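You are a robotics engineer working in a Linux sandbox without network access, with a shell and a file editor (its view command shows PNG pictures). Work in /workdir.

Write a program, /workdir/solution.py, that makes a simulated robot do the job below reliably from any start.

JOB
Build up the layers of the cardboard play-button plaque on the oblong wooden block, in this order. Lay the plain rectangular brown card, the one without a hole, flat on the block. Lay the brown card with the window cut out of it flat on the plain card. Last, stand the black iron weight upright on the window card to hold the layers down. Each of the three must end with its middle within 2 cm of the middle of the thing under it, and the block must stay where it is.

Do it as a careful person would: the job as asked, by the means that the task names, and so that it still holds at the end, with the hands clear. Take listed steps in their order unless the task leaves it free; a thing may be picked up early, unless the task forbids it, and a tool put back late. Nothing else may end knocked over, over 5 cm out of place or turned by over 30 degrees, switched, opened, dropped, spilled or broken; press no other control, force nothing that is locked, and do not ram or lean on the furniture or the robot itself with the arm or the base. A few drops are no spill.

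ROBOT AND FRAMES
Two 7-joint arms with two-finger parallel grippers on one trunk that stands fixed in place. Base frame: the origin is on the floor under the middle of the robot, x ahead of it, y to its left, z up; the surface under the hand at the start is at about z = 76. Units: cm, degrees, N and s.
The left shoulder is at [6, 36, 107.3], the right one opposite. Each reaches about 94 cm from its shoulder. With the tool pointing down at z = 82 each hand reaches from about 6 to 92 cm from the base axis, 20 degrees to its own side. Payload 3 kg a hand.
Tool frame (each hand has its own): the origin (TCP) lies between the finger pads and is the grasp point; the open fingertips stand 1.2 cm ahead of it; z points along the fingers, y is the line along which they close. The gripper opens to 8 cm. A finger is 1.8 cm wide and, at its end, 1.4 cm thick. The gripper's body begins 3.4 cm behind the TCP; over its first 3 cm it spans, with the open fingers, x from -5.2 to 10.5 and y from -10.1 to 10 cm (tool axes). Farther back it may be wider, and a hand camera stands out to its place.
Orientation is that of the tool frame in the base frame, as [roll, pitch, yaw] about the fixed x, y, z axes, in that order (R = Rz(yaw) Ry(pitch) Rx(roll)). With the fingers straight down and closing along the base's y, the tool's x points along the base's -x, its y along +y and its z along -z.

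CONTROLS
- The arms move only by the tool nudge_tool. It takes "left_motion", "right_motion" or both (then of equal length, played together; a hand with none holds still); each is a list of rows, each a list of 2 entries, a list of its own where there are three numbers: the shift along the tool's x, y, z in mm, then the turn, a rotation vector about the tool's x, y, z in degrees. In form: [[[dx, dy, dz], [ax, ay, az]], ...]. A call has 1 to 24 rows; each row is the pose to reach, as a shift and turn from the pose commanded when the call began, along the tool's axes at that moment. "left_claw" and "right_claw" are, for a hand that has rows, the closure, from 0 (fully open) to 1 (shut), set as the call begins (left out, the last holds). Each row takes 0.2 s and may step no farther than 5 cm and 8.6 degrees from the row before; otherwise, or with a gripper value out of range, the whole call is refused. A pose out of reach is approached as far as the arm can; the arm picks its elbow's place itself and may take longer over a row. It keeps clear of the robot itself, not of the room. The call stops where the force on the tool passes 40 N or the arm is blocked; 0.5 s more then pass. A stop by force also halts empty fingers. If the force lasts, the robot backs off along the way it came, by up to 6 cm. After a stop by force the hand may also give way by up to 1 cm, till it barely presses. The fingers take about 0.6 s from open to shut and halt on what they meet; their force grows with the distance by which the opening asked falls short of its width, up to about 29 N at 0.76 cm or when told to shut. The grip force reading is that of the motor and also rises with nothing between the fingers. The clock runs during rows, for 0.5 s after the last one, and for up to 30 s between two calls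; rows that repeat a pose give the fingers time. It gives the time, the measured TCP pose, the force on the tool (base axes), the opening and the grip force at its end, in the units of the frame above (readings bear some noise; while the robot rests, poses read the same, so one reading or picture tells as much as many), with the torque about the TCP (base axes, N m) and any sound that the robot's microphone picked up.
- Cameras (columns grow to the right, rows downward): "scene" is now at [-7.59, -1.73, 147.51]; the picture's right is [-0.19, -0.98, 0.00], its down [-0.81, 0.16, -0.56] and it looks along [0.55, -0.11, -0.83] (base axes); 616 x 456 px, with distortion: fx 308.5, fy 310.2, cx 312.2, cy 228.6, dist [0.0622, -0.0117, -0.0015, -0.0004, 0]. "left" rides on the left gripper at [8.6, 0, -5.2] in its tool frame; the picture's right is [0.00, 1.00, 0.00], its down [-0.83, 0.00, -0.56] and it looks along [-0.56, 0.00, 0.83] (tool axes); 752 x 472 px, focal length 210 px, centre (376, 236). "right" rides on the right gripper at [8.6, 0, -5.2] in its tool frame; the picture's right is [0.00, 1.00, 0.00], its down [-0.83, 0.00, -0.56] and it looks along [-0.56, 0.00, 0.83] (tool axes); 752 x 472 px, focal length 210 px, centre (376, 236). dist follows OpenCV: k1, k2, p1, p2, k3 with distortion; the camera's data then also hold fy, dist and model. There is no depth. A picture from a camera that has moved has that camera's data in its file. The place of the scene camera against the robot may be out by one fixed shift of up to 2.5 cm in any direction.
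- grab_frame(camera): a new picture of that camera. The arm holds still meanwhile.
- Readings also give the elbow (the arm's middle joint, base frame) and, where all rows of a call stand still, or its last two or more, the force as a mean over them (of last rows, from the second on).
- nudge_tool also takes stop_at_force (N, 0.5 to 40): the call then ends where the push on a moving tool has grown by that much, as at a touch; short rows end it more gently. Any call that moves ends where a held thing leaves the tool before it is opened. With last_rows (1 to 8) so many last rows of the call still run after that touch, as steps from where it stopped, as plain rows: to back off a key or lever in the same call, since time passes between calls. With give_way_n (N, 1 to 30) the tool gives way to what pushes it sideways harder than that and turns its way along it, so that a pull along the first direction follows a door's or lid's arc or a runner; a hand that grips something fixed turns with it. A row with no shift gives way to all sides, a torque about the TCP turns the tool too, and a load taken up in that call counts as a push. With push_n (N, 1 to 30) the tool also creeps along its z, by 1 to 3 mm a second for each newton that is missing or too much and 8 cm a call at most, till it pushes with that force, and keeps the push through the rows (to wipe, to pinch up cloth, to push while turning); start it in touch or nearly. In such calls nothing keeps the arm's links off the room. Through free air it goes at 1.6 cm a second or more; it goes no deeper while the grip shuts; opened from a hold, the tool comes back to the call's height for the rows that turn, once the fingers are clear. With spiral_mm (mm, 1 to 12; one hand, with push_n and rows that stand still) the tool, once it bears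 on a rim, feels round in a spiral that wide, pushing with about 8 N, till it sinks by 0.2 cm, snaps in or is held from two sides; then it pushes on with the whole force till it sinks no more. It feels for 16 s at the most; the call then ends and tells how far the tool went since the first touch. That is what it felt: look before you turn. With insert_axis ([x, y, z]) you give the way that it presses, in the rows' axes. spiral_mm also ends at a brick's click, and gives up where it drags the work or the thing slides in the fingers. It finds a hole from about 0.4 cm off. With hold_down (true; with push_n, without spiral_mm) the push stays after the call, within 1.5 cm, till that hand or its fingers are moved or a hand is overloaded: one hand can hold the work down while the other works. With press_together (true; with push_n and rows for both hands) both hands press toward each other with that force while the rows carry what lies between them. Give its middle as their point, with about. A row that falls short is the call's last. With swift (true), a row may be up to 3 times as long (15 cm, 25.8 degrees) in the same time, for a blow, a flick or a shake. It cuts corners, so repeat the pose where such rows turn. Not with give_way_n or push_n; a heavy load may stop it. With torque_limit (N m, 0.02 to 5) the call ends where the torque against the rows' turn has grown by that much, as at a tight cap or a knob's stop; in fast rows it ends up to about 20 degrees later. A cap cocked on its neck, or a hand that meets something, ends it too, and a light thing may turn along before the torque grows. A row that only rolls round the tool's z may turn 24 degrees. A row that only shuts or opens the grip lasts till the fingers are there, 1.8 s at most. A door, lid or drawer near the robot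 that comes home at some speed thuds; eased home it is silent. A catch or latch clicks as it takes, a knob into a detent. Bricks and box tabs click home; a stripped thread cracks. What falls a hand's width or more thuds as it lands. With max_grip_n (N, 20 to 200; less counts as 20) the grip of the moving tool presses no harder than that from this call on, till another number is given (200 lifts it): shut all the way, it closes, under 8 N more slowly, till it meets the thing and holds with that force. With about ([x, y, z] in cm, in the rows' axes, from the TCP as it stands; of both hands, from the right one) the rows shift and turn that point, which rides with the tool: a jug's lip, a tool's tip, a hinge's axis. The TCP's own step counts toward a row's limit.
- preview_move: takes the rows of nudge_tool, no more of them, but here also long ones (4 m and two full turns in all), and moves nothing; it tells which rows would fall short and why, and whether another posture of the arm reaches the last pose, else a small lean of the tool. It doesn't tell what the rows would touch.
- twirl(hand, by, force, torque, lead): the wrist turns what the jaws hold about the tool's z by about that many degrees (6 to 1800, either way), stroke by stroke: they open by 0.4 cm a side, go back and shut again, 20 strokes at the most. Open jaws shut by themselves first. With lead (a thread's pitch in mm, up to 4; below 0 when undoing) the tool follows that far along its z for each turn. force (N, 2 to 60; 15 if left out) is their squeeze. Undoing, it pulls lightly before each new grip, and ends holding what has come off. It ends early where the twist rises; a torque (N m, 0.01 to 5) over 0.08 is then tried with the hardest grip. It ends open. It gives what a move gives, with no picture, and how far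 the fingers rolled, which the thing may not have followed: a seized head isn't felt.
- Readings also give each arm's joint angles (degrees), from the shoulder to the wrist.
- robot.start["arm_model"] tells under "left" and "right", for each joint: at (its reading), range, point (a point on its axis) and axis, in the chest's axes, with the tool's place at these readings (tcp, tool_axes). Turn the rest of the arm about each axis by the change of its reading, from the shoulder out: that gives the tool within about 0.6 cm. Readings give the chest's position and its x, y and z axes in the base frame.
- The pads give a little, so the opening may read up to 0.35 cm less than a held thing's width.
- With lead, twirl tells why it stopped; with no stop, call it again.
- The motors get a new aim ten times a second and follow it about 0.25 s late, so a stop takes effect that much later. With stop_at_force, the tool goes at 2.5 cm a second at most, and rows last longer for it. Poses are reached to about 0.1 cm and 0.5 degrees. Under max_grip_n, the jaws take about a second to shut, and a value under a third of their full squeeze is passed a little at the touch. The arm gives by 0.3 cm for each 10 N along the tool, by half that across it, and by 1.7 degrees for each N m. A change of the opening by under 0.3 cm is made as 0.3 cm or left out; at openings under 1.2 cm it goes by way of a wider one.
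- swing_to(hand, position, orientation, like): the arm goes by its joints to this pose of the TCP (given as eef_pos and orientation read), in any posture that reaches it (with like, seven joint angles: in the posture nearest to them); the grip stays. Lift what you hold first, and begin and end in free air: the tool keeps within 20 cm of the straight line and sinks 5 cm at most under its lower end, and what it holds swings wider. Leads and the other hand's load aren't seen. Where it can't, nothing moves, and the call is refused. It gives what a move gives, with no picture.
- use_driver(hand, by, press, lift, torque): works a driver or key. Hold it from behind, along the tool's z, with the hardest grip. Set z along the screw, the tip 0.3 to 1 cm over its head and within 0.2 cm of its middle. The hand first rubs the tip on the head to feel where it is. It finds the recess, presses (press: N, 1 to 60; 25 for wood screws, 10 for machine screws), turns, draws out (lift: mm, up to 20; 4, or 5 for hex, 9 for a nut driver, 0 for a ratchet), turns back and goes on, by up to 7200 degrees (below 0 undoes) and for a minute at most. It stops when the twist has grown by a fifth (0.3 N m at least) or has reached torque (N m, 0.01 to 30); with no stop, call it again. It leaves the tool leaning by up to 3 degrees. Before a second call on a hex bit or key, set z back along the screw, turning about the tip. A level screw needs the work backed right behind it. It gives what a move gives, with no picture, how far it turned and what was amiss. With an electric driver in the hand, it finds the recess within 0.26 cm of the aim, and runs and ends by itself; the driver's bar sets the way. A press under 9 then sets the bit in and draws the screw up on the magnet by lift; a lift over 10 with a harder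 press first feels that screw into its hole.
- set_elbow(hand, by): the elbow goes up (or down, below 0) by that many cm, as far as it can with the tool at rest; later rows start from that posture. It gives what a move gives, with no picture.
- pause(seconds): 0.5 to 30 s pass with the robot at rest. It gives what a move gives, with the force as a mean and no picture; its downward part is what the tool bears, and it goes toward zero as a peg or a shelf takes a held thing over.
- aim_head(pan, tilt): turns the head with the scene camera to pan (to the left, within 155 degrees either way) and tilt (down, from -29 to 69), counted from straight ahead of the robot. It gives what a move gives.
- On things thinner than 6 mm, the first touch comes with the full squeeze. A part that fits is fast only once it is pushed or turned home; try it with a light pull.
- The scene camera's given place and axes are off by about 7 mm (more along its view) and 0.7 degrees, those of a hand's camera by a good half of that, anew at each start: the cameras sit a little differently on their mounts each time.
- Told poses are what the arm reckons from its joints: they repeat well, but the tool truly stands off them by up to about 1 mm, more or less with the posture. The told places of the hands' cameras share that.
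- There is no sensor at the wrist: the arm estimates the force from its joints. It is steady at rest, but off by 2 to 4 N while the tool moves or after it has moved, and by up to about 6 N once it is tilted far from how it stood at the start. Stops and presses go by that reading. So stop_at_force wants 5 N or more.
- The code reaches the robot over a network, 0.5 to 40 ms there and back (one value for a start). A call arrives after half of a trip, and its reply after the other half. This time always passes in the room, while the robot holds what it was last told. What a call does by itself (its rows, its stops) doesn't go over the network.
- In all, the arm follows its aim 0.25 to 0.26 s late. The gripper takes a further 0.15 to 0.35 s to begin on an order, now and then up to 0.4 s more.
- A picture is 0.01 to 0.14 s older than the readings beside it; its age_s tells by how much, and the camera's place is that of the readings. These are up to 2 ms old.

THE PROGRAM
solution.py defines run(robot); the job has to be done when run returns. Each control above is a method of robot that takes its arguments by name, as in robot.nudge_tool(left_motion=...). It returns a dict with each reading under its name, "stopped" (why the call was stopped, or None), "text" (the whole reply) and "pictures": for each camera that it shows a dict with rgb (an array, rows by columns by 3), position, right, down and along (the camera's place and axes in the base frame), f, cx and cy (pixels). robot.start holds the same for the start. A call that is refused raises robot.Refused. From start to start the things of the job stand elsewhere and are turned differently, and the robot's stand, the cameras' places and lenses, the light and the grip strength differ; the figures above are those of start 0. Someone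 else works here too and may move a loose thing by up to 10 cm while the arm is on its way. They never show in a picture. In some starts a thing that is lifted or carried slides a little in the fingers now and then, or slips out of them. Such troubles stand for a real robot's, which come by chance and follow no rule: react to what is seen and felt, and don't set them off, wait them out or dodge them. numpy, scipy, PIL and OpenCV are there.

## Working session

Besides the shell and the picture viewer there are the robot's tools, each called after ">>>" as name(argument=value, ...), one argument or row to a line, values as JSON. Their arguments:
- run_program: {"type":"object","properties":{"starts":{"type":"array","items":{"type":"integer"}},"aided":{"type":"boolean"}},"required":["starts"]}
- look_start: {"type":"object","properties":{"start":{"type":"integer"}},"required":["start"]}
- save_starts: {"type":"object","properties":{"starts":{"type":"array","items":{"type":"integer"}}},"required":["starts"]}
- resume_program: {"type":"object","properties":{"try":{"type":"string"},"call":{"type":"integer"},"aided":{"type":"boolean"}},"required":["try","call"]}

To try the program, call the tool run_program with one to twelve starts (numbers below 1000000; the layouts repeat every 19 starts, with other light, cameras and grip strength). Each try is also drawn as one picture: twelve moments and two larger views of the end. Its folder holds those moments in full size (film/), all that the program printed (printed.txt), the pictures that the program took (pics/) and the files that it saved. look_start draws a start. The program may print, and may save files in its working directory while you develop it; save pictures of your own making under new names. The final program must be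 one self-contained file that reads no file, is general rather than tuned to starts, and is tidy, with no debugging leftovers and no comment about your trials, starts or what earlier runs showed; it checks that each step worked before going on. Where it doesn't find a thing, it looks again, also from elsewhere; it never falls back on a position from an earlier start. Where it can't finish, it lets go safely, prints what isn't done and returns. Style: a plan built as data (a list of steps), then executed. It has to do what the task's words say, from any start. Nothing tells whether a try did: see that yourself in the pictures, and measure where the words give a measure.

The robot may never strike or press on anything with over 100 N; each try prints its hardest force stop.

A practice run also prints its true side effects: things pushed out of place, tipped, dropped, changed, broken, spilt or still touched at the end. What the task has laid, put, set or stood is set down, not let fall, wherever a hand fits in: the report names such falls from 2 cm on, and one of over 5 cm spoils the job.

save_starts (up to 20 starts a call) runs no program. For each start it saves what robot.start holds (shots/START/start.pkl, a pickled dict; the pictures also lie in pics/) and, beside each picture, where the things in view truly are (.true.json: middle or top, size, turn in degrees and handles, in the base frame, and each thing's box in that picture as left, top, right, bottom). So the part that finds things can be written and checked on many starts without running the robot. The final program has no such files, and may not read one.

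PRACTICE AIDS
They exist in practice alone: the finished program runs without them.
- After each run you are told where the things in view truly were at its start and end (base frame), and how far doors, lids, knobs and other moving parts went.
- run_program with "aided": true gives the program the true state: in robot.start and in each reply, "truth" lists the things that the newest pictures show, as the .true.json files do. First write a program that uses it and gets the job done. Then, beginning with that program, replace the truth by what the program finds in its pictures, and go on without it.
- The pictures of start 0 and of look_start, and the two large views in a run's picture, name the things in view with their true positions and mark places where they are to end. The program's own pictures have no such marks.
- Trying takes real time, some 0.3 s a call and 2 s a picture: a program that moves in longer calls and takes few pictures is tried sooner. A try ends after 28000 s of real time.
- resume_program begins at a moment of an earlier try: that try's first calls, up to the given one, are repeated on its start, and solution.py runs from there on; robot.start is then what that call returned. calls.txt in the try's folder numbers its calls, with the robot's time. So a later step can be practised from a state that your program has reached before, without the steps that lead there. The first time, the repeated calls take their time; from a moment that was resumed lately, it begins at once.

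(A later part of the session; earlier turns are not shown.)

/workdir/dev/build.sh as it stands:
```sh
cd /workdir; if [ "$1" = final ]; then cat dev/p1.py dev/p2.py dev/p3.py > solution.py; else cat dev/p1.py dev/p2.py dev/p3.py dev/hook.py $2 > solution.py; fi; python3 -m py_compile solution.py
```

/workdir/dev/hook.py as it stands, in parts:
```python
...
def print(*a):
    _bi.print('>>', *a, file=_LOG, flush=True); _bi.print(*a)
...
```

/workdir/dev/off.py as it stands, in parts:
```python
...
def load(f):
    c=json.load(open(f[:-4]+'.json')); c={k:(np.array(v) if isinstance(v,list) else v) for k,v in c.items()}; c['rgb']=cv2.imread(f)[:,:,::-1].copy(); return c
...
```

>>> run_program(
  starts=[112,113,114,115,116,117,118,219,320,421,522,623],
)

```text
start 112: the program ran to its end; ended at 116 s after 87 calls; force stops 0; side effects: none; picture: runs/025_start112/film.png
truly, at the start (base frame, cm): cardboard blank middle [49.3, -1.8, 76.1], turned -90.0 degrees; wooden plinth top [69.0, 0.0, 78.9], turned 0.0 degrees; window card middle [59.0, 25.0, 76.1], turned -90.0 degrees; top cardboard blank top [49.3, -1.8, 76.3], turned -90.0 degrees; iron weight middle [56.6, -25.2, 79.6], turned -105.0 degrees; press screw middle [80.0, -32.5, 100.0], turned to 0.0 degrees (shut 0.0, open 1800.0); wooden plinth middle [69.0, 0.0, 77.5], turned 0.0 degrees; press yoke middle [81.5, -32.5, 87.0], slid to 0.0 (shut 0.0, open 6.0); press platen middle [81.5, -32.5, 84.4], slid to -0.0 (shut 0.0, open 1.4); press-out ring middle [73.8, 16.0, 77.5], turned -90.0 degrees; glue brush middle [95.1, -8.5, 84.8], turned 60.0 degrees; glue brush pot middle [93.5, -7.5, 80.2], turned -90.0 degrees; glue jar lid middle [92.5, 1.5, 81.7], turned -80.0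 degrees
truly, at the end (base frame, cm): cardboard blank middle [69.3, 0.0, 79.1], turned -90.0 degrees; wooden plinth top [69.0, 0.0, 78.9], turned 0.0 degrees; window card middle [69.3, 0.1, 79.4], turned -89.0 degrees; top cardboard blank top [69.3, 0.0, 79.2], turned -90.0 degrees; iron weight middle [69.3, 0.1, 83.1], turned -105.0 degrees
truly, parts that move: press screw turns from 0 (shut) to 1800 (open) degrees: 0 at the start, 0 to 0 on the way, 0 at the end; press yoke slides from 0 (shut) to 60 (open) mm: 0 at the start, 0 to 0 on the way, 0 at the end; press platen slides from 0 (shut) to 14 (open) mm: -0 at the start, -0 to -0 on the way, -0 at the end; glue gun trigger turns from 0 (shut) to 16 (open) degrees: -0 at the start, -0 to -0 on the way, -0 at the end; hot-melt stick slides from 0 (shut) to 64 (open) mm: 0 at the start, 0 to 0 on the way, 0 at the end; board clip turns from 0 (shut) to 28 (open) degrees: -0 at the start, -0 to -0 on the way, -0 at the end
step: lay the plain card on the block
step: lay the window card on the plain card
step: stand the weight on the window card
the iron weight has been moved
step: stand the weight on the window card
done: all three layers are in place

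start 113: the program ran to its end; ended at 117 s after 87 calls; force stops 0; side effects: none; picture: runs/025_start113/film.png
truly, at the start (base frame, cm): cardboard blank middle [50.2, -25.1, 76.1], turned -90.0 degrees; wooden plinth top [64.0, -15.0, 78.9], turned 0.0 degrees; window card middle [54.0, 10.0, 76.1], turned -90.0 degrees; top cardboard blank top [50.2, -25.1, 76.3], turned -90.0 degrees; iron weight middle [39.5, -22.8, 79.6], turned 99.0 degrees; press screw middle [75.0, -47.5, 100.0], turned to 0.0 degrees (shut 0.0, open 1800.0); press yoke middle [76.5, -47.5, 87.0], slid to 0.0 (shut 0.0, open 6.0); wooden plinth middle [64.0, -15.0, 77.5], turned 0.0 degrees; press-out ring middle [68.8, 1.0, 77.5], turned -90.0 degrees; press platen middle [76.5, -47.5, 84.4], slid to -0.0 (shut 0.0, open 1.4); board clip middle [76.5, 41.4, 77.6], turned to -0.0 degrees (shut 0.0, open 28.0); clipboard middle [86.0, 31.5, 76.8], turned 44.0 degrees; glue brush middle [90.1, -23.5, 84.8], turned 60.0 degrees; glue brush pot middle [88.5, -22.5, 80.2], turned -90.0 degrees; glue jar lid middle [87.5, -13.5, 81.7], turned -80.0 degrees; glue jar middle [87.5, -13.5, 79.0], turned -80.0 degrees
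truly, at the end (base frame, cm): cardboard blank middle [64.0, -14.9, 79.1], turned 90.0 degrees; wooden plinth top [64.0, -15.0, 78.9], turned 0.0 degrees; window card middle [63.7, -14.9, 79.4], turned -90.0 degrees; top cardboard blank top [64.0, -14.9, 79.2], turned 90.0 degrees; iron weight middle [63.9, -14.8, 83.1], turned 99.0 degrees; press screw middle [75.0, -47.5, 100.0], turned to 0.0 degrees (shut 0.0, open 1800.0); press yoke middle [76.5, -47.5, 87.0], slid to 0.0 (shut 0.0, open 6.0)
truly, parts that move: press screw turns from 0 (shut) to 1800 (open) degrees: 0 at the start, 0 to 0 on the way, 0 at the end; press yoke slides from 0 (shut) to 60 (open) mm: 0 at the start, 0 to 0 on the way, 0 at the end; press platen slides from 0 (shut) to 14 (open) mm: -0 at the start, -0 to -0 on the way, -0 at the end; board clip turns from 0 (shut) to 28 (open) degrees: -0 at the start, -0 to -0 on the way, -0 at the end; hot-melt stick slides from 0 (shut) to 64 (open) mm: 0 at the start, 0 to 0 on the way, 0 at the end
step: lay the plain card on the block
step: lay the window card on the plain card
the window card has been moved
step: lay the window card on the plain card
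step: stand the weight on the window card
done: all three layers are in place

start 114: the program ran to its end; ended at 237 s after 184 calls; force stops 0; side effects: none; picture: runs/025_start114/film.png
truly, at the start (base frame, cm): cardboard blank middle [44.0, -6.6, 76.1], turned -90.0 degrees; wooden plinth top [64.0, -5.0, 78.9], turned 0.0 degrees; window card middle [54.0, 20.0, 76.1], turned -90.0 degrees; top cardboard blank top [44.0, -6.6, 76.3], turned -90.0 degrees; iron weight middle [59.5, -24.6, 79.6], turned -158.0 degrees; press screw middle [75.0, -37.5, 100.0], turned to 0.0 degrees (shut 0.0, open 1800.0); press yoke middle [76.5, -37.5, 87.0], slid to 0.0 (shut 0.0, open 6.0); press platen middle [76.5, -37.5, 84.4], slid to -0.0 (shut 0.0, open 1.4); press-out ring middle [68.8, 11.0, 77.5], turned -90.0 degrees; wooden plinth middle [64.0, -5.0, 77.5], turned 0.0 degrees; board clip middle [76.5, 51.4, 77.6], turned to -0.0 degrees (shut 0.0, open 28.0); clipboard middle [86.0, 41.5, 76.8], turned 44.0 degrees; glue brush middle [90.1, -13.5, 84.8], turned 60.0 degrees; glue brush pot middle [88.5, -12.5, 80.2], turned -90.0 degrees; glue jar lid middle [87.5, -3.5, 81.7], turned -80.0 degrees
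truly, at the end (base frame, cm): cardboard blank middle [64.0, -5.0, 79.1], turned -90.0 degrees; wooden plinth top [64.0, -5.0, 78.9], turned 0.0 degrees; window card middle [64.2, -5.1, 79.4], turned -90.0 degrees; top cardboard blank top [64.0, -5.0, 79.2], turned -90.0 degrees; iron weight middle [64.2, -5.1, 83.1], turned -154.0 degrees; press screw middle [75.0, -37.5, 100.0], turned to 0.0 degrees (shut 0.0, open 1800.0)
truly, parts that move: press screw turns from 0 (shut) to 1800 (open) degrees: 0 at the start, 0 to 0 on the way, 0 at the end; press yoke slides from 0 (shut) to 60 (open) mm: 0 at the start, 0 to 0 on the way, 0 at the end; press platen slides from 0 (shut) to 14 (open) mm: -0 at the start, -0 to -0 on the way, -0 at the end; board clip turns from 0 (shut) to 28 (open) degrees: -0 at the start, -0 to -0 on the way, -0 at the end; hot-melt stick slides from 0 (shut) to 64 (open) mm: 0 at the start, 0 to 0 on the way, 0 at the end; glue gun switch slides from 0 (shut) to 7 (open) mm: 0 at the start, 0 to 0 on the way, 0 at the end; glue gun trigger turns from 0 (shut) to 16 (open) degrees: -0 at the start, -0 to -0 on the way, -0 at the end
step: lay the plain card on the block
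trouble: the plain card slipped out of the fingers
step: lay the plain card on the block
trouble: the plain card slipped out of the fingers
step: lay the plain card on the block
step: lay the window card on the plain card
step: stand the weight on the window card
trouble: the iron weight slipped out of the fingers
step: stand the weight on the window card
trouble: the iron weight slipped out of the fingers
step: stand the weight on the window card
trouble: the iron weight slipped out of the fingers
step: stand the weight on the window card
done: all three layers are in place

start 115: the program ran to its end; ended at 113 s after 96 calls; force stops 1, the hardest at 40 N; side effects: none; picture: runs/025_start115/film.png
truly, at the start (base frame, cm): cardboard blank middle [32.8, -18.4, 76.1], turned -90.0 degrees; wooden plinth top [54.0, -10.0, 78.9], turned 0.0 degrees; window card middle [44.0, 15.0, 76.1], turned -90.0 degrees; top cardboard blank top [32.8, -18.4, 76.3], turned -90.0 degrees; iron weight middle [46.1, -20.3, 79.6], turned -34.0 degrees; press screw middle [65.0, -42.5, 100.0], turned to 0.0 degrees (shut 0.0, open 1800.0); press yoke middle [66.5, -42.5, 87.0], slid to 0.0 (shut 0.0, open 6.0); press-out ring middle [58.8, 6.0, 77.5], turned -90.0 degrees; press platen middle [66.5, -42.5, 84.4], slid to -0.0 (shut 0.0, open 1.4); wooden plinth middle [54.0, -10.0, 77.5], turned 0.0 degrees; glue jar lid middle [77.5, -8.5, 81.7], turned -80.0 degrees; glue jar middle [77.5, -8.5, 79.0], turned -80.0 degrees; glue brush middle [80.1, -18.4, 84.8], turned 60.0 degrees; clipboard middle [76.0, 36.5, 76.8], turned 44.0 degrees; glue brush pot middle [78.5, -17.5, 80.2], turned -90.0 degrees; eraser middle [86.5, -6.5, 76.6], turned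 -20.0 degrees
truly, at the end (base frame, cm): cardboard blank middle [54.2, -9.8, 79.1], turned -90.0 degrees; wooden plinth top [54.0, -10.0, 78.9], turned 0.0 degrees; window card middle [54.2, -9.8, 79.4], turned -91.0 degrees; top cardboard blank top [54.2, -9.8, 79.2], turned -90.0 degrees; iron weight middle [54.4, -9.9, 83.1], turned -34.0 degrees; press screw middle [65.0, -42.5, 100.0], turned to 0.0 degrees (shut 0.0, open 1800.0); press yoke middle [66.5, -42.5, 87.0], slid to 0.0 (shut 0.0, open 6.0); press platen middle [66.5, -42.5, 84.4], slid to -0.0 (shut 0.0, open 1.4); board clip middle [66.5, 46.4, 77.6], turned to -0.0 degrees (shut 0.0, open 28.0)
truly, parts that move: press screw turns from 0 (shut) to 1800 (open) degrees: 0 at the start, 0 to 0 on the way, 0 at the end; press yoke slides from 0 (shut) to 60 (open) mm: 0 at the start, 0 to 0 on the way, 0 at the end; press platen slides from 0 (shut) to 14 (open) mm: -0 at the start, -0 to -0 on the way, -0 at the end; hot-melt stick slides from 0 (shut) to 64 (open) mm: 0 at the start, 0 to 0 on the way, 0 at the end; glue gun switch slides from 0 (shut) to 7 (open) mm: 0 at the start, 0 to 0 on the way, 0 at the end; board clip turns from 0 (shut) to 28 (open) degrees: -0 at the start, -0 to -0 on the way, -0 at the end; glue gun trigger turns from 0 (shut) to 16 (open) degrees: -0 at the start, -0 to -0 on the way, -0 at the end
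step: lay the plain card on the block
the plain card has been moved
step: lay the plain card on the block
step: lay the window card on the plain card
step: stand the weight on the window card
done: all three layers are in place

start 116: the program ran to its end; ended at 114 s after 86 calls; force stops 0; side effects: none; picture: runs/025_start116/film.png
truly, at the start (base frame, cm): cardboard blank middle [54.0, -6.1, 76.1], turned -90.0 degrees; wooden plinth top [69.0, -5.0, 78.9], turned 0.0 degrees; window card middle [59.0, 20.0, 76.1], turned -90.0 degrees; top cardboard blank top [54.0, -6.1, 76.3], turned -90.0 degrees; iron weight middle [55.8, -24.1, 79.6], turned -104.0 degrees; press screw middle [80.0, -37.5, 100.0], turned to 0.0 degrees (shut 0.0, open 1800.0); press-out ring middle [73.8, 11.0, 77.5], turned -90.0 degrees; press yoke middle [81.5, -37.5, 87.0], slid to 0.0 (shut 0.0, open 6.0); press platen middle [81.5, -37.5, 84.4], slid to -0.0 (shut 0.0, open 1.4); wooden plinth middle [69.0, -5.0, 77.5], turned 0.0 degrees; glue brush middle [95.1, -13.4, 84.8], turned 60.0 degrees; glue brush pot middle [93.5, -12.5, 80.2], turned -90.0 degrees
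truly, at the end (base frame, cm): cardboard blank middle [69.2, -5.0, 79.1], turned -90.0 degrees; wooden plinth top [69.0, -5.0, 78.9], turned 0.0 degrees; window card middle [69.3, -5.0, 79.4], turned -89.0 degrees; top cardboard blank top [69.2, -5.0, 79.2], turned -90.0 degrees; iron weight middle [69.2, -5.1, 83.1], turned -105.0 degrees; press screw middle [80.0, -37.5, 100.0], turned to 0.0 degrees (shut 0.0, open 1800.0)
truly, parts that move: press screw turns from 0 (shut) to 1800 (open) degrees: 0 at the start, 0 to 0 on the way, 0 at the end; press yoke slides from 0 (shut) to 60 (open) mm: 0 at the start, 0 to 0 on the way, 0 at the end; press platen slides from 0 (shut) to 14 (open) mm: -0 at the start, -0 to -0 on the way, -0 at the end; hot-melt stick slides from 0 (shut) to 64 (open) mm: 0 at the start, 0 to 0 on the way, 0 at the end; board clip turns from 0 (shut) to 28 (open) degrees: -0 at the start, -0 to -0 on the way, -0 at the end
step: lay the plain card on the block
the plain card has been moved
step: lay the plain card on the block
step: lay the window card on the plain card
step: stand the weight on the window card
done: all three layers are in place

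start 117: the program ran to its end; ended at 103 s after 79 calls; force stops 0; side effects: none; picture: runs/025_start117/film.png
truly, at the start (base frame, cm): cardboard blank middle [40.0, -12.7, 76.1], turned -90.0 degrees; wooden plinth top [59.0, -5.0, 78.9], turned 0.0 degrees; window card middle [49.0, 20.0, 76.1], turned -90.0 degrees; top cardboard blank top [40.0, -12.7, 76.3], turned -90.0 degrees; iron weight middle [57.0, -29.3, 79.6], turned -98.0 degrees; press screw middle [70.0, -37.5, 100.0], turned to 0.0 degrees (shut 0.0, open 1800.0); press yoke middle [71.5, -37.5, 87.0], slid to 0.0 (shut 0.0, open 6.0); wooden plinth middle [59.0, -5.0, 77.5], turned 0.0 degrees; press platen middle [71.5, -37.5, 84.4], slid to -0.0 (shut 0.0, open 1.4); press-out ring middle [63.8, 11.0, 77.5], turned -90.0 degrees; glue brush middle [85.1, -13.5, 84.8], turned 60.0 degrees; glue brush pot middle [83.5, -12.5, 80.2], turned -90.0 degrees; glue jar lid middle [82.5, -3.5, 81.7], turned -80.0 degrees; glue jar middle [82.5, -3.5, 79.0], turned -80.0 degrees
truly, at the end (base frame, cm): cardboard blank middle [59.3, -5.0, 79.1], turned -90.0 degrees; wooden plinth top [59.0, -5.0, 78.9], turned 0.0 degrees; window card middle [59.0, -5.1, 79.4], turned -91.0 degrees; top cardboard blank top [59.3, -5.0, 79.2], turned -90.0 degrees; iron weight middle [59.3, -5.0, 83.1], turned -98.0 degrees; press screw middle [70.0, -37.5, 100.0], turned to 0.0 degrees (shut 0.0, open 1800.0); press yoke middle [71.5, -37.5, 87.0], slid to 0.0 (shut 0.0, open 6.0); press platen middle [71.5, -37.5, 84.4], slid to -0.0 (shut 0.0, open 1.4)
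truly, parts that move: press screw turns from 0 (shut) to 1800 (open) degrees: 0 at the start, 0 to 0 on the way, 0 at the end; press yoke slides from 0 (shut) to 60 (open) mm: 0 at the start, 0 to 0 on the way, 0 at the end; press platen slides from 0 (shut) to 14 (open) mm: -0 at the start, -0 to -0 on the way, -0 at the end; hot-melt stick slides from 0 (shut) to 64 (open) mm: 0 at the start, 0 to 0 on the way, 0 at the end; board clip turns from 0 (shut) to 28 (open) degrees: -0 at the start, -0 to -0 on the way, -0 at the end; glue gun trigger turns from 0 (shut) to 16 (open) degrees: -0 at the start, -0 to -0 on the way, -0 at the end
step: lay the plain card on the block
step: lay the window card on the plain card
step: stand the weight on the window card
done: all three layers are in place

start 118: the program ran to its end; ended at 113 s after 81 calls; force stops 0; side effects: none; picture: runs/025_start118/film.png
truly, at the start (base frame, cm): cardboard blank middle [54.6, 11.9, 76.1], turned -90.0 degrees; wooden plinth top [74.0, -5.0, 78.9], turned 0.0 degrees; window card middle [64.0, 20.0, 76.1], turned -90.0 degrees; top cardboard blank top [54.6, 11.9, 76.3], turned -90.0 degrees; iron weight middle [50.2, -20.9, 79.6], turned -137.0 degrees; press screw middle [85.0, -37.5, 100.0], turned to 0.0 degrees (shut 0.0, open 1800.0); wooden plinth middle [74.0, -5.0, 77.5], turned 0.0 degrees; press yoke middle [86.5, -37.5, 87.0], slid to 0.0 (shut 0.0, open 6.0); press platen middle [86.5, -37.5, 84.4], slid to -0.0 (shut 0.0, open 1.4); board clip middle [86.5, 51.4, 77.6], turned to -0.0 degrees (shut 0.0, open 28.0); press-out ring middle [78.8, 11.0, 77.5], turned -90.0 degrees
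truly, at the end (base frame, cm): cardboard blank middle [74.1, -5.0, 79.1], turned -90.0 degrees; wooden plinth top [74.0, -5.0, 78.9], turned 0.0 degrees; window card middle [74.2, -4.9, 79.4], turned -89.0 degrees; top cardboard blank top [74.1, -5.0, 79.2], turned -90.0 degrees; iron weight middle [74.2, -4.8, 83.1], turned -136.0 degrees
truly, parts that move: press screw turns from 0 (shut) to 1800 (open) degrees: 0 at the start, 0 to 0 on the way, 0 at the end; press yoke slides from 0 (shut) to 60 (open) mm: 0 at the start, 0 to 0 on the way, 0 at the end; press platen slides from 0 (shut) to 14 (open) mm: -0 at the start, -0 to -0 on the way, -0 at the end; board clip turns from 0 (shut) to 28 (open) degrees: -0 at the start, -0 to -0 on the way, -0 at the end; hot-melt stick slides from 0 (shut) to 64 (open) mm: 0 at the start, 0 to 0 on the way, 0 at the end
step: lay the plain card on the block
step: lay the window card on the plain card
step: stand the weight on the window card
done: all three layers are in place

start 219: the program ran to its end; ended at 106 s after 84 calls; force stops 0; side effects: none; picture: runs/025_start219/film.png
truly, at the start (base frame, cm): cardboard blank middle [42.1, 6.3, 76.1], turned -90.0 degrees; wooden plinth top [64.0, -15.0, 78.9], turned 0.0 degrees; window card middle [54.0, 10.0, 76.1], turned -90.0 degrees; top cardboard blank top [42.1, 6.3, 76.3], turned -90.0 degrees; iron weight middle [51.2, -35.5, 79.6], turned -134.0 degrees; wooden plinth middle [64.0, -15.0, 77.5], turned 0.0 degrees; press-out ring middle [68.8, 1.0, 77.5], turned -90.0 degrees; press screw middle [75.0, -47.5, 100.0], turned to 0.0 degrees (shut 0.0, open 1800.0); press yoke middle [76.5, -47.5, 87.0], slid to 0.0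 (shut 0.0, open 6.0); press platen middle [76.5, -47.5, 84.4], slid to -0.0 (shut 0.0, open 1.4); glue brush middle [90.1, -23.5, 84.8], turned 60.0 degrees; glue jar lid middle [87.5, -13.5, 81.7], turned -80.0 degrees; glue brush pot middle [88.5, -22.5, 80.2], turned -90.0 degrees; glue jar middle [87.5, -13.5, 79.0], turned -80.0 degrees
truly, at the end (base frame, cm): cardboard blank middle [64.6, -14.9, 79.1], turned -90.0 degrees; wooden plinth top [64.0, -15.0, 78.9], turned 0.0 degrees; window card middle [64.8, -14.9, 79.4], turned -89.0 degrees; top cardboard blank top [64.6, -14.9, 79.2], turned -90.0 degrees; iron weight middle [64.8, -14.9, 83.1], turned -133.0 degrees; press screw middle [75.0, -47.5, 100.0], turned to 0.0 degrees (shut 0.0, open 1800.0); press yoke middle [76.5, -47.5, 87.0], slid to 0.0 (shut 0.0, open 6.0)
truly, parts that move: press screw turns from 0 (shut) to 1800 (open) degrees: 0 at the start, 0 to 0 on the way, 0 at the end; press yoke slides from 0 (shut) to 60 (open) mm: 0 at the start, 0 to 0 on the way, 0 at the end; press platen slides from 0 (shut) to 14 (open) mm: -0 at the start, -0 to -0 on the way, -0 at the end; board clip turns from 0 (shut) to 28 (open) degrees: -0 at the start, -0 to -0 on the way, -0 at the end
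step: lay the plain card on the block
the plain card has been moved
step: lay the plain card on the block
step: lay the window card on the plain card
step: stand the weight on the window card
done: all three layers are in place

start 320: the program ran to its end; ended at 129 s after 97 calls; force stops 0; side effects: none; picture: runs/025_start320/film.png
truly, at the start (base frame, cm): cardboard blank middle [57.5, -16.2, 76.1], turned -90.0 degrees; wooden plinth top [64.0, -5.0, 78.9], turned 0.0 degrees; window card middle [54.0, 20.0, 76.1], turned -90.0 degrees; top cardboard blank top [57.5, -16.2, 76.3], turned -90.0 degrees; iron weight middle [59.6, -28.5, 79.6], turned 143.0 degrees; press screw middle [75.0, -37.5, 100.0], turned to 0.0 degrees (shut 0.0, open 1800.0); press yoke middle [76.5, -37.5, 87.0], slid to 0.0 (shut 0.0, open 6.0); press platen middle [76.5, -37.5, 84.4], slid to -0.0 (shut 0.0, open 1.4); press-out ring middle [68.8, 11.0, 77.5], turned -90.0 degrees; wooden plinth middle [64.0, -5.0, 77.5], turned 0.0 degrees; board clip middle [76.5, 51.4, 77.6], turned to -0.0 degrees (shut 0.0, open 28.0); clipboard middle [86.0, 41.5, 76.8], turned 44.0 degrees; glue brush middle [90.1, -13.4, 84.8], turned 60.0 degrees; glue brush pot middle [88.5, -12.5, 80.2], turned -90.0 degrees
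truly, at the end (base frame, cm): cardboard blank middle [64.2, -5.2, 79.1], turned -90.0 degrees; wooden plinth top [64.0, -5.0, 78.9], turned 0.0 degrees; window card middle [64.4, -5.2, 79.4], turned -90.0 degrees; top cardboard blank top [64.2, -5.2, 79.2], turned -90.0 degrees; iron weight middle [64.2, -5.1, 83.1], turned 143.0 degrees; press screw middle [75.0, -37.5, 100.0], turned to 0.0 degrees (shut 0.0, open 1800.0)
truly, parts that move: press screw turns from 0 (shut) to 1800 (open) degrees: 0 at the start, 0 to 0 on the way, 0 at the end; press yoke slides from 0 (shut) to 60 (open) mm: 0 at the start, 0 to 0 on the way, 0 at the end; press platen slides from 0 (shut) to 14 (open) mm: -0 at the start, -0 to -0 on the way, -0 at the end; board clip turns from 0 (shut) to 28 (open) degrees: -0 at the start, -0 to -0 on the way, -0 at the end; hot-melt stick slides from 0 (shut) to 64 (open) mm: 0 at the start, 0 to 0 on the way, 0 at the end
step: lay the plain card on the block
step: lay the plain card on the block
step: lay the window card on the plain card
step: stand the weight on the window card
done: all three layers are in place

start 421: the program ran to its end; ended at 107 s after 79 calls; force stops 0; side effects: none; picture: runs/025_start421/film.png
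truly, at the start (base frame, cm): cardboard blank middle [40.0, -12.7, 76.1], turned -90.0 degrees; wooden plinth top [59.0, -5.0, 78.9], turned 0.0 degrees; window card middle [49.0, 20.0, 76.1], turned -90.0 degrees; top cardboard blank top [40.0, -12.7, 76.3], turned -90.0 degrees; iron weight middle [57.0, -29.3, 79.6], turned -98.0 degrees; press screw middle [70.0, -37.5, 100.0], turned to 0.0 degrees (shut 0.0, open 1800.0); press yoke middle [71.5, -37.5, 87.0], slid to 0.0 (shut 0.0, open 6.0); press platen middle [71.5, -37.5, 84.4], slid to -0.0 (shut 0.0, open 1.4); press-out ring middle [63.8, 11.0, 77.5], turned -90.0 degrees; wooden plinth middle [59.0, -5.0, 77.5], turned 0.0 degrees; glue brush middle [85.1, -13.5, 84.8], turned 60.0 degrees; glue brush pot middle [83.5, -12.5, 80.2], turned -90.0 degrees; glue jar lid middle [82.5, -3.5, 81.7], turned -80.0 degrees; glue jar middle [82.5, -3.5, 79.0], turned -80.0 degrees; clipboard middle [81.0, 41.5, 76.8], turned 44.0 degrees; hot-melt stick middle [95.1, -20.2, 85.1], slid to 0.0 (shut 0.0, open 6.4)
truly, at the end (base frame, cm): cardboard blank middle [59.2, -4.9, 79.1], turned -91.0 degrees; wooden plinth top [59.0, -5.0, 78.9], turned 0.0 degrees; window card middle [59.5, -4.9, 79.4], turned -90.0 degrees; top cardboard blank top [59.2, -4.9, 79.2], turned -91.0 degrees; iron weight middle [59.3, -4.9, 83.1], turned -98.0 degrees; press screw middle [70.0, -37.5, 100.0], turned to 0.0 degrees (shut 0.0, open 1800.0); press yoke middle [71.5, -37.5, 87.0], slid to 0.0 (shut 0.0, open 6.0); press platen middle [71.5, -37.5, 84.4], slid to -0.0 (shut 0.0, open 1.4)
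truly, parts that move: press screw turns from 0 (shut) to 1800 (open) degrees: 0 at the start, 0 to 0 on the way, 0 at the end; press yoke slides from 0 (shut) to 60 (open) mm: 0 at the start, 0 to 0 on the way, 0 at the end; press platen slides from 0 (shut) to 14 (open) mm: -0 at the start, -0 to -0 on the way, -0 at the end; hot-melt stick slides from 0 (shut) to 64 (open) mm: 0 at the start, 0 to 0 on the way, 0 at the end; board clip turns from 0 (shut) to 28 (open) degrees: -0 at the start, -0 to -0 on the way, -0 at the end; glue gun trigger turns from 0 (shut) to 16 (open) degrees: -0 at the start, -0 to -0 on the way, -0 at the end
step: lay the plain card on the block
step: lay the window card on the plain card
step: stand the weight on the window card
done: all three layers are in place

start 522: the program ran to its end; ended at 98 s after 77 calls; force stops 0; side effects: none; picture: runs/025_start522/film.png
truly, at the start (base frame, cm): cardboard blank middle [44.4, -4.7, 76.1], turned -90.0 degrees; wooden plinth top [59.0, -15.0, 78.9], turned 0.0 degrees; window card middle [49.0, 10.0, 76.1], turned -90.0 degrees; top cardboard blank top [44.4, -4.7, 76.3], turned -90.0 degrees; iron weight middle [45.2, -29.7, 79.6], turned 141.0 degrees; wooden plinth middle [59.0, -15.0, 77.5], turned 0.0 degrees; press-out ring middle [63.8, 1.0, 77.5], turned -90.0 degrees; press yoke middle [71.5, -47.5, 87.0], slid to 0.0 (shut 0.0, open 6.0); press platen middle [71.5, -47.5, 84.4], slid to -0.0 (shut 0.0, open 1.4); clipboard middle [81.0, 31.5, 76.8], turned 44.0 degrees; board clip middle [71.5, 41.4, 77.6], turned to -0.0 degrees (shut 0.0, open 28.0); glue brush middle [85.1, -23.5, 84.8], turned 60.0 degrees; glue brush pot middle [83.5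, -22.5, 80.2], turned -90.0 degrees; glue jar lid middle [82.5, -13.5, 81.7], turned -80.0 degrees; glue jar middle [82.5, -13.5, 79.0], turned -80.0 degrees
truly, at the end (base frame, cm): cardboard blank middle [59.1, -14.9, 79.1], turned -90.0 degrees; wooden plinth top [59.0, -15.0, 78.9], turned 0.0 degrees; window card middle [59.0, -14.8, 79.4], turned -90.0 degrees; top cardboard blank top [59.1, -15.0, 79.2], turned -90.0 degrees; iron weight middle [59.1, -14.9, 83.1], turned 142.0 degrees; press screw middle [70.0, -47.5, 100.0], turned to 0.0 degrees (shut 0.0, open 1800.0); press yoke middle [71.5, -47.5, 87.0], slid to 0.0 (shut 0.0, open 6.0); press platen middle [71.5, -47.5, 84.4], slid to -0.0 (shut 0.0, open 1.4)
truly, parts that move: press yoke slides from 0 (shut) to 60 (open) mm: 0 at the start, 0 to 0 on the way, 0 at the end; press platen slides from 0 (shut) to 14 (open) mm: -0 at the start, -0 to -0 on the way, -0 at the end; board clip turns from 0 (shut) to 28 (open) degrees: -0 at the start, -0 to -0 on the way, -0 at the end; press screw turns from 0 (shut) to 1800 (open) degrees: 0 at the start, 0 to 0 on the way, 0 at the end; glue gun trigger turns from 0 (shut) to 16 (open) degrees: -0 at the start, -0 to -0 on the way, -0 at the end
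step: lay the plain card on the block
step: lay the window card on the plain card
step: stand the weight on the window card
done: all three layers are in place

start 623: the program ran to its end; ended at 155 s after 113 calls; force stops 0; side effects: none; picture: runs/025_start623/film.png
truly, at the start (base frame, cm): cardboard blank middle [37.9, -7.5, 76.1], turned -90.0 degrees; wooden plinth top [54.0, -5.0, 78.9], turned 0.0 degrees; window card middle [44.0, 20.0, 76.1], turned -90.0 degrees; top cardboard blank top [37.9, -7.5, 76.3], turned -90.0 degrees; iron weight middle [52.0, -27.2, 79.6], turned 139.0 degrees; press screw middle [65.0, -37.5, 100.0], turned to 0.0 degrees (shut 0.0, open 1800.0); press yoke middle [66.5, -37.5, 87.0], slid to 0.0 (shut 0.0, open 6.0); press platen middle [66.5, -37.5, 84.4], slid to -0.0 (shut 0.0, open 1.4); wooden plinth middle [54.0, -5.0, 77.5], turned 0.0 degrees; clipboard middle [76.0, 41.5, 76.8], turned 44.0 degrees; press-out ring middle [58.8, 11.0, 77.5], turned -90.0 degrees; board clip middle [66.5, 51.4, 77.6], turned to -0.0 degrees (shut 0.0, open 28.0); glue brush middle [80.1, -13.5, 84.8], turned 60.0 degrees; glue brush pot middle [78.5, -12.5, 80.2], turned -90.0 degrees; glue jar lid middle [77.5, -3.5, 81.7], turned -80.0 degrees; glue jar middle [77.5, -3.5, 79.0], turned -80.0 degrees
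truly, at the end (base frame, cm): cardboard blank middle [54.2, -5.1, 79.1], turned -90.0 degrees; wooden plinth top [54.0, -5.0, 78.9], turned 0.0 degrees; window card middle [54.4, -5.0, 79.4], turned -90.0 degrees; top cardboard blank top [54.2, -5.1, 79.2], turned -90.0 degrees; iron weight middle [54.4, -5.1, 83.1], turned 139.0 degrees; press screw middle [65.0, -37.5, 100.0], turned to 0.0 degrees (shut 0.0, open 1800.0); press yoke middle [66.5, -37.5, 87.0], slid to 0.0 (shut 0.0, open 6.0); press platen middle [66.5, -37.5, 84.4], slid to -0.0 (shut 0.0, open 1.4); board clip middle [66.5, 51.4, 77.6], turned to -0.0 degrees (shut 0.0, open 28.0)
truly, parts that move: press screw turns from 0 (shut) to 1800 (open) degrees: 0 at the start, 0 to 0 on the way, 0 at the end; press yoke slides from 0 (shut) to 60 (open) mm: 0 at the start, 0 to 0 on the way, 0 at the end; press platen slides from 0 (shut) to 14 (open) mm: -0 at the start, -0 to -0 on the way, -0 at the end; board clip turns from 0 (shut) to 28 (open) degrees: -0 at the start, -0 to -0 on the way, -0 at the end; glue gun trigger turns from 0 (shut) to 16 (open) degrees: -0 at the start, -0 to -0 on the way, -0 at the end; hot-melt stick slides from 0 (shut) to 64 (open) mm: 0 at the start, 0 to 0 on the way, 0 at the end
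step: lay the plain card on the block
step: lay the window card on the plain card
trouble: the window card slipped out of the fingers
step: lay the window card on the plain card
the window card has been moved
step: lay the window card on the plain card
step: stand the weight on the window card
done: all three layers are in place
```

```bash
cd /workdir && cut -c1-60 runs/025_start115/calls.txt | head -42 | paste - - -; python3 - <<'E'
import json,glob
for f in sorted(glob.glob('/workdir/runs/025_start115/pics/0[0-4]*right.json')):
    d=json.load(open(f)); print(f[-16:], [round(v,2) for v in d['position']])
E
cat > solution.py <<'E'
def run(robot):
    def show(s):
        print(s.get('stopped'), s['right_eef_pos'], s['right_contact_force'], s['right_joint angles'], [l for l in s['text'].split('\n') if 'stops' in l])
    show(robot.start)
    z0 = robot.start['right_eef_pos'][2]
    for pace in (1.0, 1.0, 1.0, 1.3, 2.0):
        n = int(round((z0 - 76.6) * 10 / pace))
        r = robot.nudge_tool(right_motion=[[[0, 0, pace * k], [0, 0, 0]] for k in range(1, n + 1)], stop_at_force=6)
        print('pace', pace); show(r)
        up = (z0 - r['right_eef_pos'][2]) * 10
        r = robot.nudge_tool(right_motion=[[[0, 0, -up], [0, 0, 0]]] * 2)
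E
```

```text
1 1.8 s nudge_tool	2 2.9 s nudge_tool	3 2.9 s grab_frame
4 2.9 s grab_frame	5 4.1 s aim_head	6 4.1 s grab_frame
7 10.7 s nudge_tool	8 12.6 s nudge_tool	9 12.6 s grab_frame
10 12.9 s preview_move	11 14.8 s nudge_tool	12 14.8 s grab_frame
13 19.2 s nudge_tool	14 19.2 s grab_frame	15 20.7 s nudge_tool
16 20.7 s grab_frame	17 21.0 s preview_move	18 21.9 s nudge_tool
19 21.9 s grab_frame	20 26.3 s nudge_tool	21 26.3 s grab_frame
22 28.2 s nudge_tool	23 28.2 s grab_frame	24 29.1 s nudge_tool
25 29.1 s grab_frame	26 31.2 s nudge_tool	27 31.2 s grab_frame
28 34.0 s nudge_tool	29 34.6 s nudge_tool	30 36.4 s nudge_tool
31 37.1 s nudge_tool	32 38.0 s nudge_tool	33 38.7 s nudge_tool
34 39.4 s nudge_tool	35 41.1 s nudge_tool	36 41.1 s grab_frame
37 43.3 s nudge_tool	38 45.4 s nudge_tool	39 46.5 s nudge_tool
40 46.5 s grab_frame	41 48.2 s nudge_tool	42 50.7 s nudge_tool
s/000_right.json [44.24, -27.98, 111.04]
s/004_right.json [35.42, -22.04, 114.25]
s/010_right.json [43.77, -9.23, 98.35]
s/013_right.json [24.51, -18.21, 95.12]
s/016_right.json [24.23, -18.24, 86.59]
s/018_right.json [24.17, -18.25, 99.27]
s/021_right.json [25.04, -24.08, 95.31]
s/024_right.json [25.04, -24.08, 86.46]
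s/026_right.json [25.03, -24.02, 83.39]
s/028_right.json [24.95, -24.08, 83.4]
s/030_right.json [24.97, -24.14, 82.48]
s/041_right.json [45.47, -9.84, 86.51]
s/046_right.json [45.57, -9.82, 93.57]
```

>>> resume_program(
  try="runs/017_start110",
  call=22,
)

```text
start 110: the program ran to its end; ended at 45 s after 10 calls; force stops 0; side effects: none; picture: runs/026_start110/film.png
truly, at the start (base frame, cm): cardboard blank middle [37.9, -7.5, 76.1], turned -90.0 degrees; wooden plinth top [54.0, -5.0, 78.9], turned 0.0 degrees; window card middle [44.0, 20.0, 76.1], turned -90.0 degrees; top cardboard blank top [37.9, -7.5, 76.3], turned -90.0 degrees; iron weight middle [52.0, -27.2, 79.6], turned 139.0 degrees; press screw middle [65.0, -37.5, 100.0], turned to 0.0 degrees (shut 0.0, open 1800.0); press yoke middle [66.5, -37.5, 87.0], slid to 0.0 (shut 0.0, open 6.0); press platen middle [66.5, -37.5, 84.4], slid to -0.0 (shut 0.0, open 1.4); press-out ring middle [58.8, 11.0, 77.5], turned -90.0 degrees; wooden plinth middle [54.0, -5.0, 77.5], turned 0.0 degrees; glue brush middle [80.1, -13.5, 84.8], turned 60.0 degrees; glue brush pot middle [78.5, -12.5, 80.2], turned -90.0 degrees; glue jar lid middle [77.5, -3.5, 81.7], turned -80.0 degrees; hot-melt stick middle [90.1, -20.2, 85.1], slid to 0.0 (shut 0.0, open 6.4); glue jar middle [77.5, -3.5, 79.0], turned -80.0 degrees; hot glue gun middle [90.0, -15.0, 80.6], turned 90.0 degrees
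truly, at the end (base frame, cm): cardboard blank middle [35.6, -13.3, 76.1], turned -88.0 degrees; wooden plinth top [54.0, -5.0, 78.9], turned 0.0 degrees; window card middle [44.0, 20.0, 76.1], turned -90.0 degrees; top cardboard blank top [35.6, -13.3, 76.3], turned -88.0 degrees; iron weight middle [52.0, -27.2, 79.6], turned 139.0 degrees; wooden plinth middle [54.0, -5.0, 77.5], turned 0.0 degrees; press-out ring middle [58.8, 11.0, 77.5], turned -90.0 degrees; press platen middle [66.5, -37.5, 84.4], slid to -0.0 (shut 0.0, open 1.4); press yoke middle [66.5, -37.5, 87.0], slid to 0.0 (shut 0.0, open 6.0); glue brush pot middle [78.5, -12.5, 80.2], turned -90.0 degrees; glue jar middle [77.5, -3.5, 79.0], turned -80.0 degrees; glue jar lid middle [77.5, -3.5, 81.7], turned -80.0 degrees; board clip middle [66.5, 51.4, 77.6], turned to -0.0 degrees (shut 0.0, open 28.0); press screw middle [65.0, -37.5, 100.0], turned to 0.0 degrees (shut 0.0, open 1800.0); glue brush middle [80.1, -13.5, 84.8], turned 60.0 degrees
truly, parts that move: press screw turns from 0 (shut) to 1800 (open) degrees: 0 at the start, 0 to 0 on the way, 0 at the end; press yoke slides from 0 (shut) to 60 (open) mm: 0 at the start, 0 to 0 on the way, 0 at the end; press platen slides from 0 (shut) to 14 (open) mm: -0 at the start, -0 to -0 on the way, -0 at the end; hot-melt stick slides from 0 (shut) to 64 (open) mm: 0 at the start, 0 to 0 on the way, 0 at the end; board clip turns from 0 (shut) to 28 (open) degrees: -0 at the start, -0 to -0 on the way, -0 at the end
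None [35.83, -13.28, 78.11] [0.1, -0.5, 0.9] [23.4, 14.7, 9.6, 157.9, -18.9, 8.4, 49.0] []
pace 1.0
stopped in row 11 (right hand): the force on the tool changed by as much as was asked; the commanded pose now lies on the row's line, as far along as the tool got [35.84, -13.28, 77.27] [1.3, 0.1, 3.7] [24.9, 16.5, 7.7, 157.4, -20.3, 7.0, 50.0] []
pace 1.0
stopped in row 10 (right hand): the force on the tool changed by as much as was asked; the commanded pose now lies on the row's line, as far along as the tool got [35.85, -13.28, 77.29] [-2.0, 1.1, 2.0] [24.9, 16.5, 7.7, 157.4, -20.2, 7.0, 50.0] []
pace 1.0
stopped in row 10 (right hand): the force on the tool changed by as much as was asked; the commanded pose now lies on the row's line, as far along as the tool got [35.84, -13.3, 77.3] [-1.6, -1.2, 2.4] [24.9, 16.4, 7.6, 157.4, -20.2, 7.0, 50.0] []
pace 1.3
stopped in row 9 (right hand): the force on the tool changed by as much as was asked; the commanded pose now lies on the row's line, as far along as the tool got [35.84, -13.26, 77.29] [-0.2, 0.0, 1.2] [25.0, 16.5, 7.6, 157.4, -20.2, 7.0, 50.0] []
pace 2.0
stopped in row 6 (right hand): the force on the tool changed by as much as was asked; the commanded pose now lies on the row's line, as far along as the tool got [35.86, -13.27, 77.3] [0.1, -0.5, 2.6] [25.0, 16.5, 7.6, 157.4, -20.1, 7.0, 50.0] []
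```

```bash
cd /workdir && cat > solution.py <<'E'
def run(robot):
    z0 = robot.start['right_eef_pos'][2]
    print(robot.start['right_eef_pos'], robot.start['right_joint angles'])
    for pace in (1.9, 1.0):
        out = []
        for rep in range(14):
            n = int(round((z0 - 76.6) * 10 / pace))
            off = (rep % 7) * 0.27
            r = robot.nudge_tool(right_motion=[[[0, 0, pace * k + off * min(k, 3) / 3], [0, 0, 0]] for k in range(1, n + 1)], stop_at_force=6)
            s = r['stopped'] or ''
            out.append((s[15:17], 'HARD' if 'limit' in s else '', r['right_eef_pos'][2]))
            up = (z0 - r['right_eef_pos'][2]) * 10
            r = robot.nudge_tool(right_motion=[[[0, 0, -up], [0, 0, 0]]] * 2)
        print(pace, out)
E
```

```text
(no output)
```

>>> resume_program(
  try="runs/025_start115",
  call=24,
)

```text
start 115: the program ran to its end; ended at 117 s after 56 calls; force stops 2, the hardest at 40 N; side effects: none; picture: runs/027_start115/film.png
truly, at the start (base frame, cm): cardboard blank middle [32.8, -18.4, 76.1], turned -90.0 degrees; wooden plinth top [54.0, -10.0, 78.9], turned 0.0 degrees; window card middle [44.0, 15.0, 76.1], turned -90.0 degrees; top cardboard blank top [32.8, -18.4, 76.3], turned -90.0 degrees; iron weight middle [46.1, -20.3, 79.6], turned -34.0 degrees; press screw middle [65.0, -42.5, 100.0], turned to 0.0 degrees (shut 0.0, open 1800.0); press yoke middle [66.5, -42.5, 87.0], slid to 0.0 (shut 0.0, open 6.0); press-out ring middle [58.8, 6.0, 77.5], turned -90.0 degrees; press platen middle [66.5, -42.5, 84.4], slid to -0.0 (shut 0.0, open 1.4); wooden plinth middle [54.0, -10.0, 77.5], turned 0.0 degrees; glue jar lid middle [77.5, -8.5, 81.7], turned -80.0 degrees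; glue jar middle [77.5, -8.5, 79.0], turned -80.0 degrees; glue brush middle [80.1, -18.4, 84.8], turned 60.0 degrees; clipboard middle [76.0, 36.5, 76.8], turned 44.0 degrees; glue brush pot middle [78.5, -17.5, 80.2], turned -90.0 degrees; eraser middle [86.5, -6.5, 76.6], turned -20.0 degrees
truly, at the end (base frame, cm): cardboard blank middle [33.5, -24.0, 76.1], turned -90.0 degrees; wooden plinth top [54.0, -10.0, 78.9], turned 0.0 degrees; window card middle [44.0, 15.0, 76.1], turned -90.0 degrees; top cardboard blank top [33.5, -24.0, 76.3], turned -90.0 degrees; iron weight middle [46.1, -20.3, 79.6], turned -34.0 degrees; wooden plinth middle [54.0, -10.0, 77.5], turned 0.0 degrees; press platen middle [66.5, -42.5, 84.4], slid to -0.0 (shut 0.0, open 1.4); press yoke middle [66.5, -42.5, 87.0], slid to 0.0 (shut 0.0, open 6.0); press-out ring middle [58.8, 6.0, 77.5], turned -90.0 degrees; press screw middle [65.0, -42.5, 100.0], turned to 0.0 degrees (shut 0.0, open 1800.0); board clip middle [66.5, 46.4, 77.6], turned to -0.0 degrees (shut 0.0, open 28.0)
truly, parts that move: press screw turns from 0 (shut) to 1800 (open) degrees: 0 at the start, 0 to 0 on the way, 0 at the end; press yoke slides from 0 (shut) to 60 (open) mm: 0 at the start, 0 to 0 on the way, 0 at the end; press platen slides from 0 (shut) to 14 (open) mm: -0 at the start, -0 to -0 on the way, -0 at the end; hot-melt stick slides from 0 (shut) to 64 (open) mm: 0 at the start, 0 to 0 on the way, 0 at the end; glue gun switch slides from 0 (shut) to 7 (open) mm: 0 at the start, 0 to 0 on the way, 0 at the end; board clip turns from 0 (shut) to 28 (open) degrees: -0 at the start, -0 to -0 on the way, -0 at the end
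[33.51, -24.04, 78.13] [14.4, 9.3, 1.5, 170.1, -26.8, 0.7, 42.2]
1.9 [('7 ', '', 77.19), ('7 ', '', 77.19), ('7 ', '', 77.18), ('7 ', '', 77.19), ('6 ', '', 77.18), ('6 ', 'HARD', 77.19), ('7 ', '', 77.21), ('7 ', '', 77.18), ('6 ', '', 77.19), ('7 ', '', 77.18), ('7 ', '', 77.18), ('6 ', '', 77.17), ('6 ', '', 77.17), ('6 ', '', 77.17)]
1.0 [('12', 'HARD', 77.2), ('11', '', 77.18), ('11', '', 77.2), ('10', '', 77.18), ('11', '', 77.18), ('12', '', 77.18), ('11', '', 77.19), ('12', '', 77.19), ('11', '', 77.17), ('11', '', 77.19), ('10', '', 77.19), ('10', '', 77.19), ('10', '', 77.19), ('9 ', '', 77.18)]
```

```bash
cd /workdir && sh dev/build.sh final && md5sum solution.py runs/025_start623/solution.py runs/017_start100/solution.py && grep -h -c -E "slipped|sunk" runs/017_*/printed.txt runs/025_*/printed.txt | paste -sd' ' && cat runs/017_*/printed.txt runs/025_*/printed.txt | grep -v '^step' | sort | uniq -c
```

```text
a8399b367639ca3fc9abc0de57e29f4a  solution.py
a8399b367639ca3fc9abc0de57e29f4a  runs/025_start623/solution.py
a8399b367639ca3fc9abc0de57e29f4a  runs/017_start100/solution.py
0 0 2 1 0 0 0 0 0 0 1 2 0 0 5 0 0 0 0 0 0 0 0 1
     24 done: all three layers are in place
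      2 the iron weight has been moved
      7 the plain card has been moved
      3 the window card has been moved
      2 trouble: the iron weight has sunk in the fingers
      4 trouble: the iron weight slipped out of the fingers
      3 trouble: the plain card slipped out of the fingers
      3 trouble: the window card slipped out of the fingers
```

View /workdir/runs/025_start114/film.png

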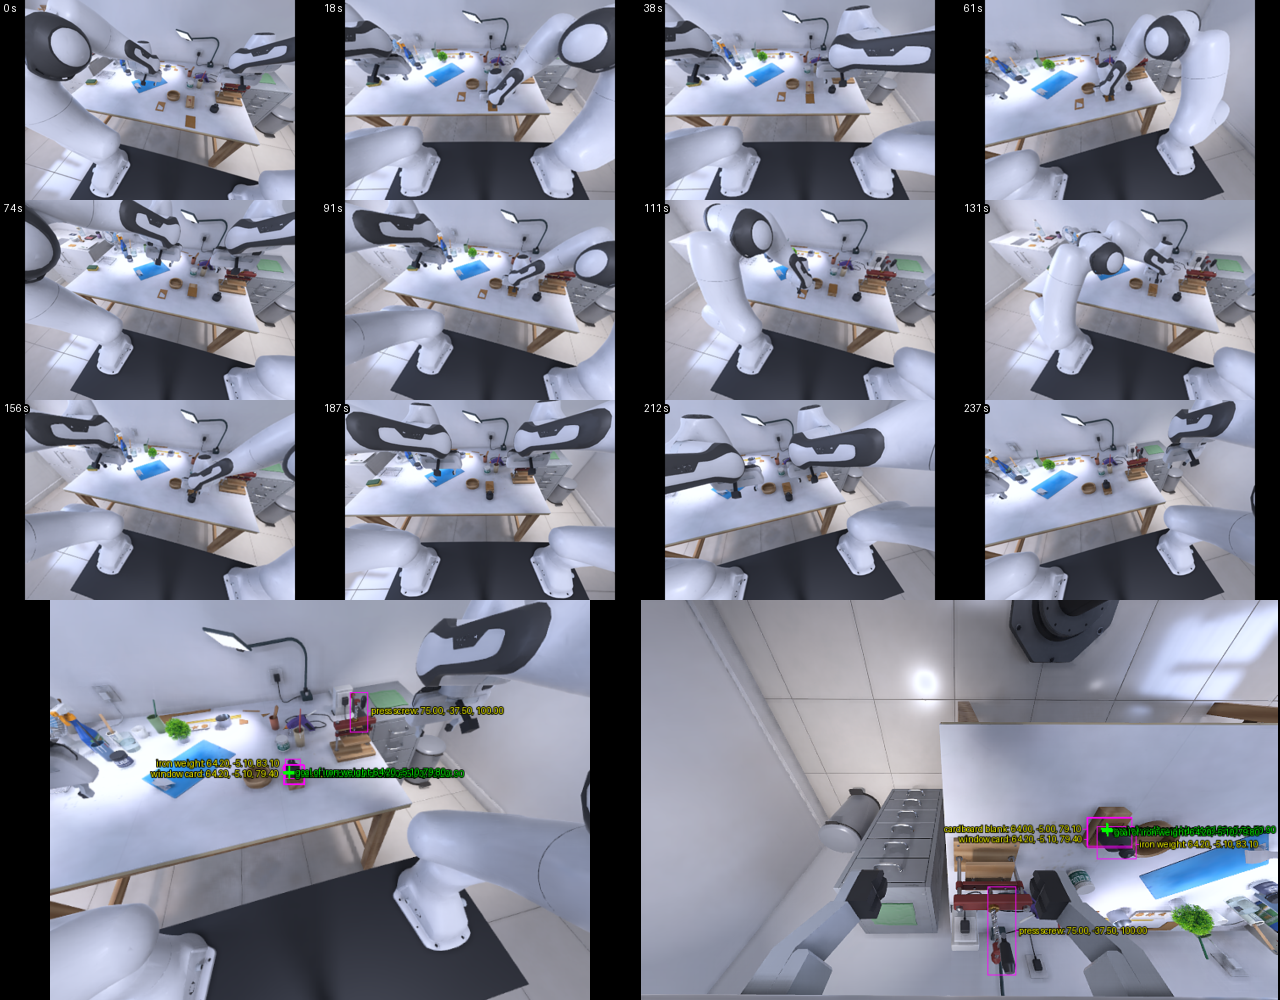

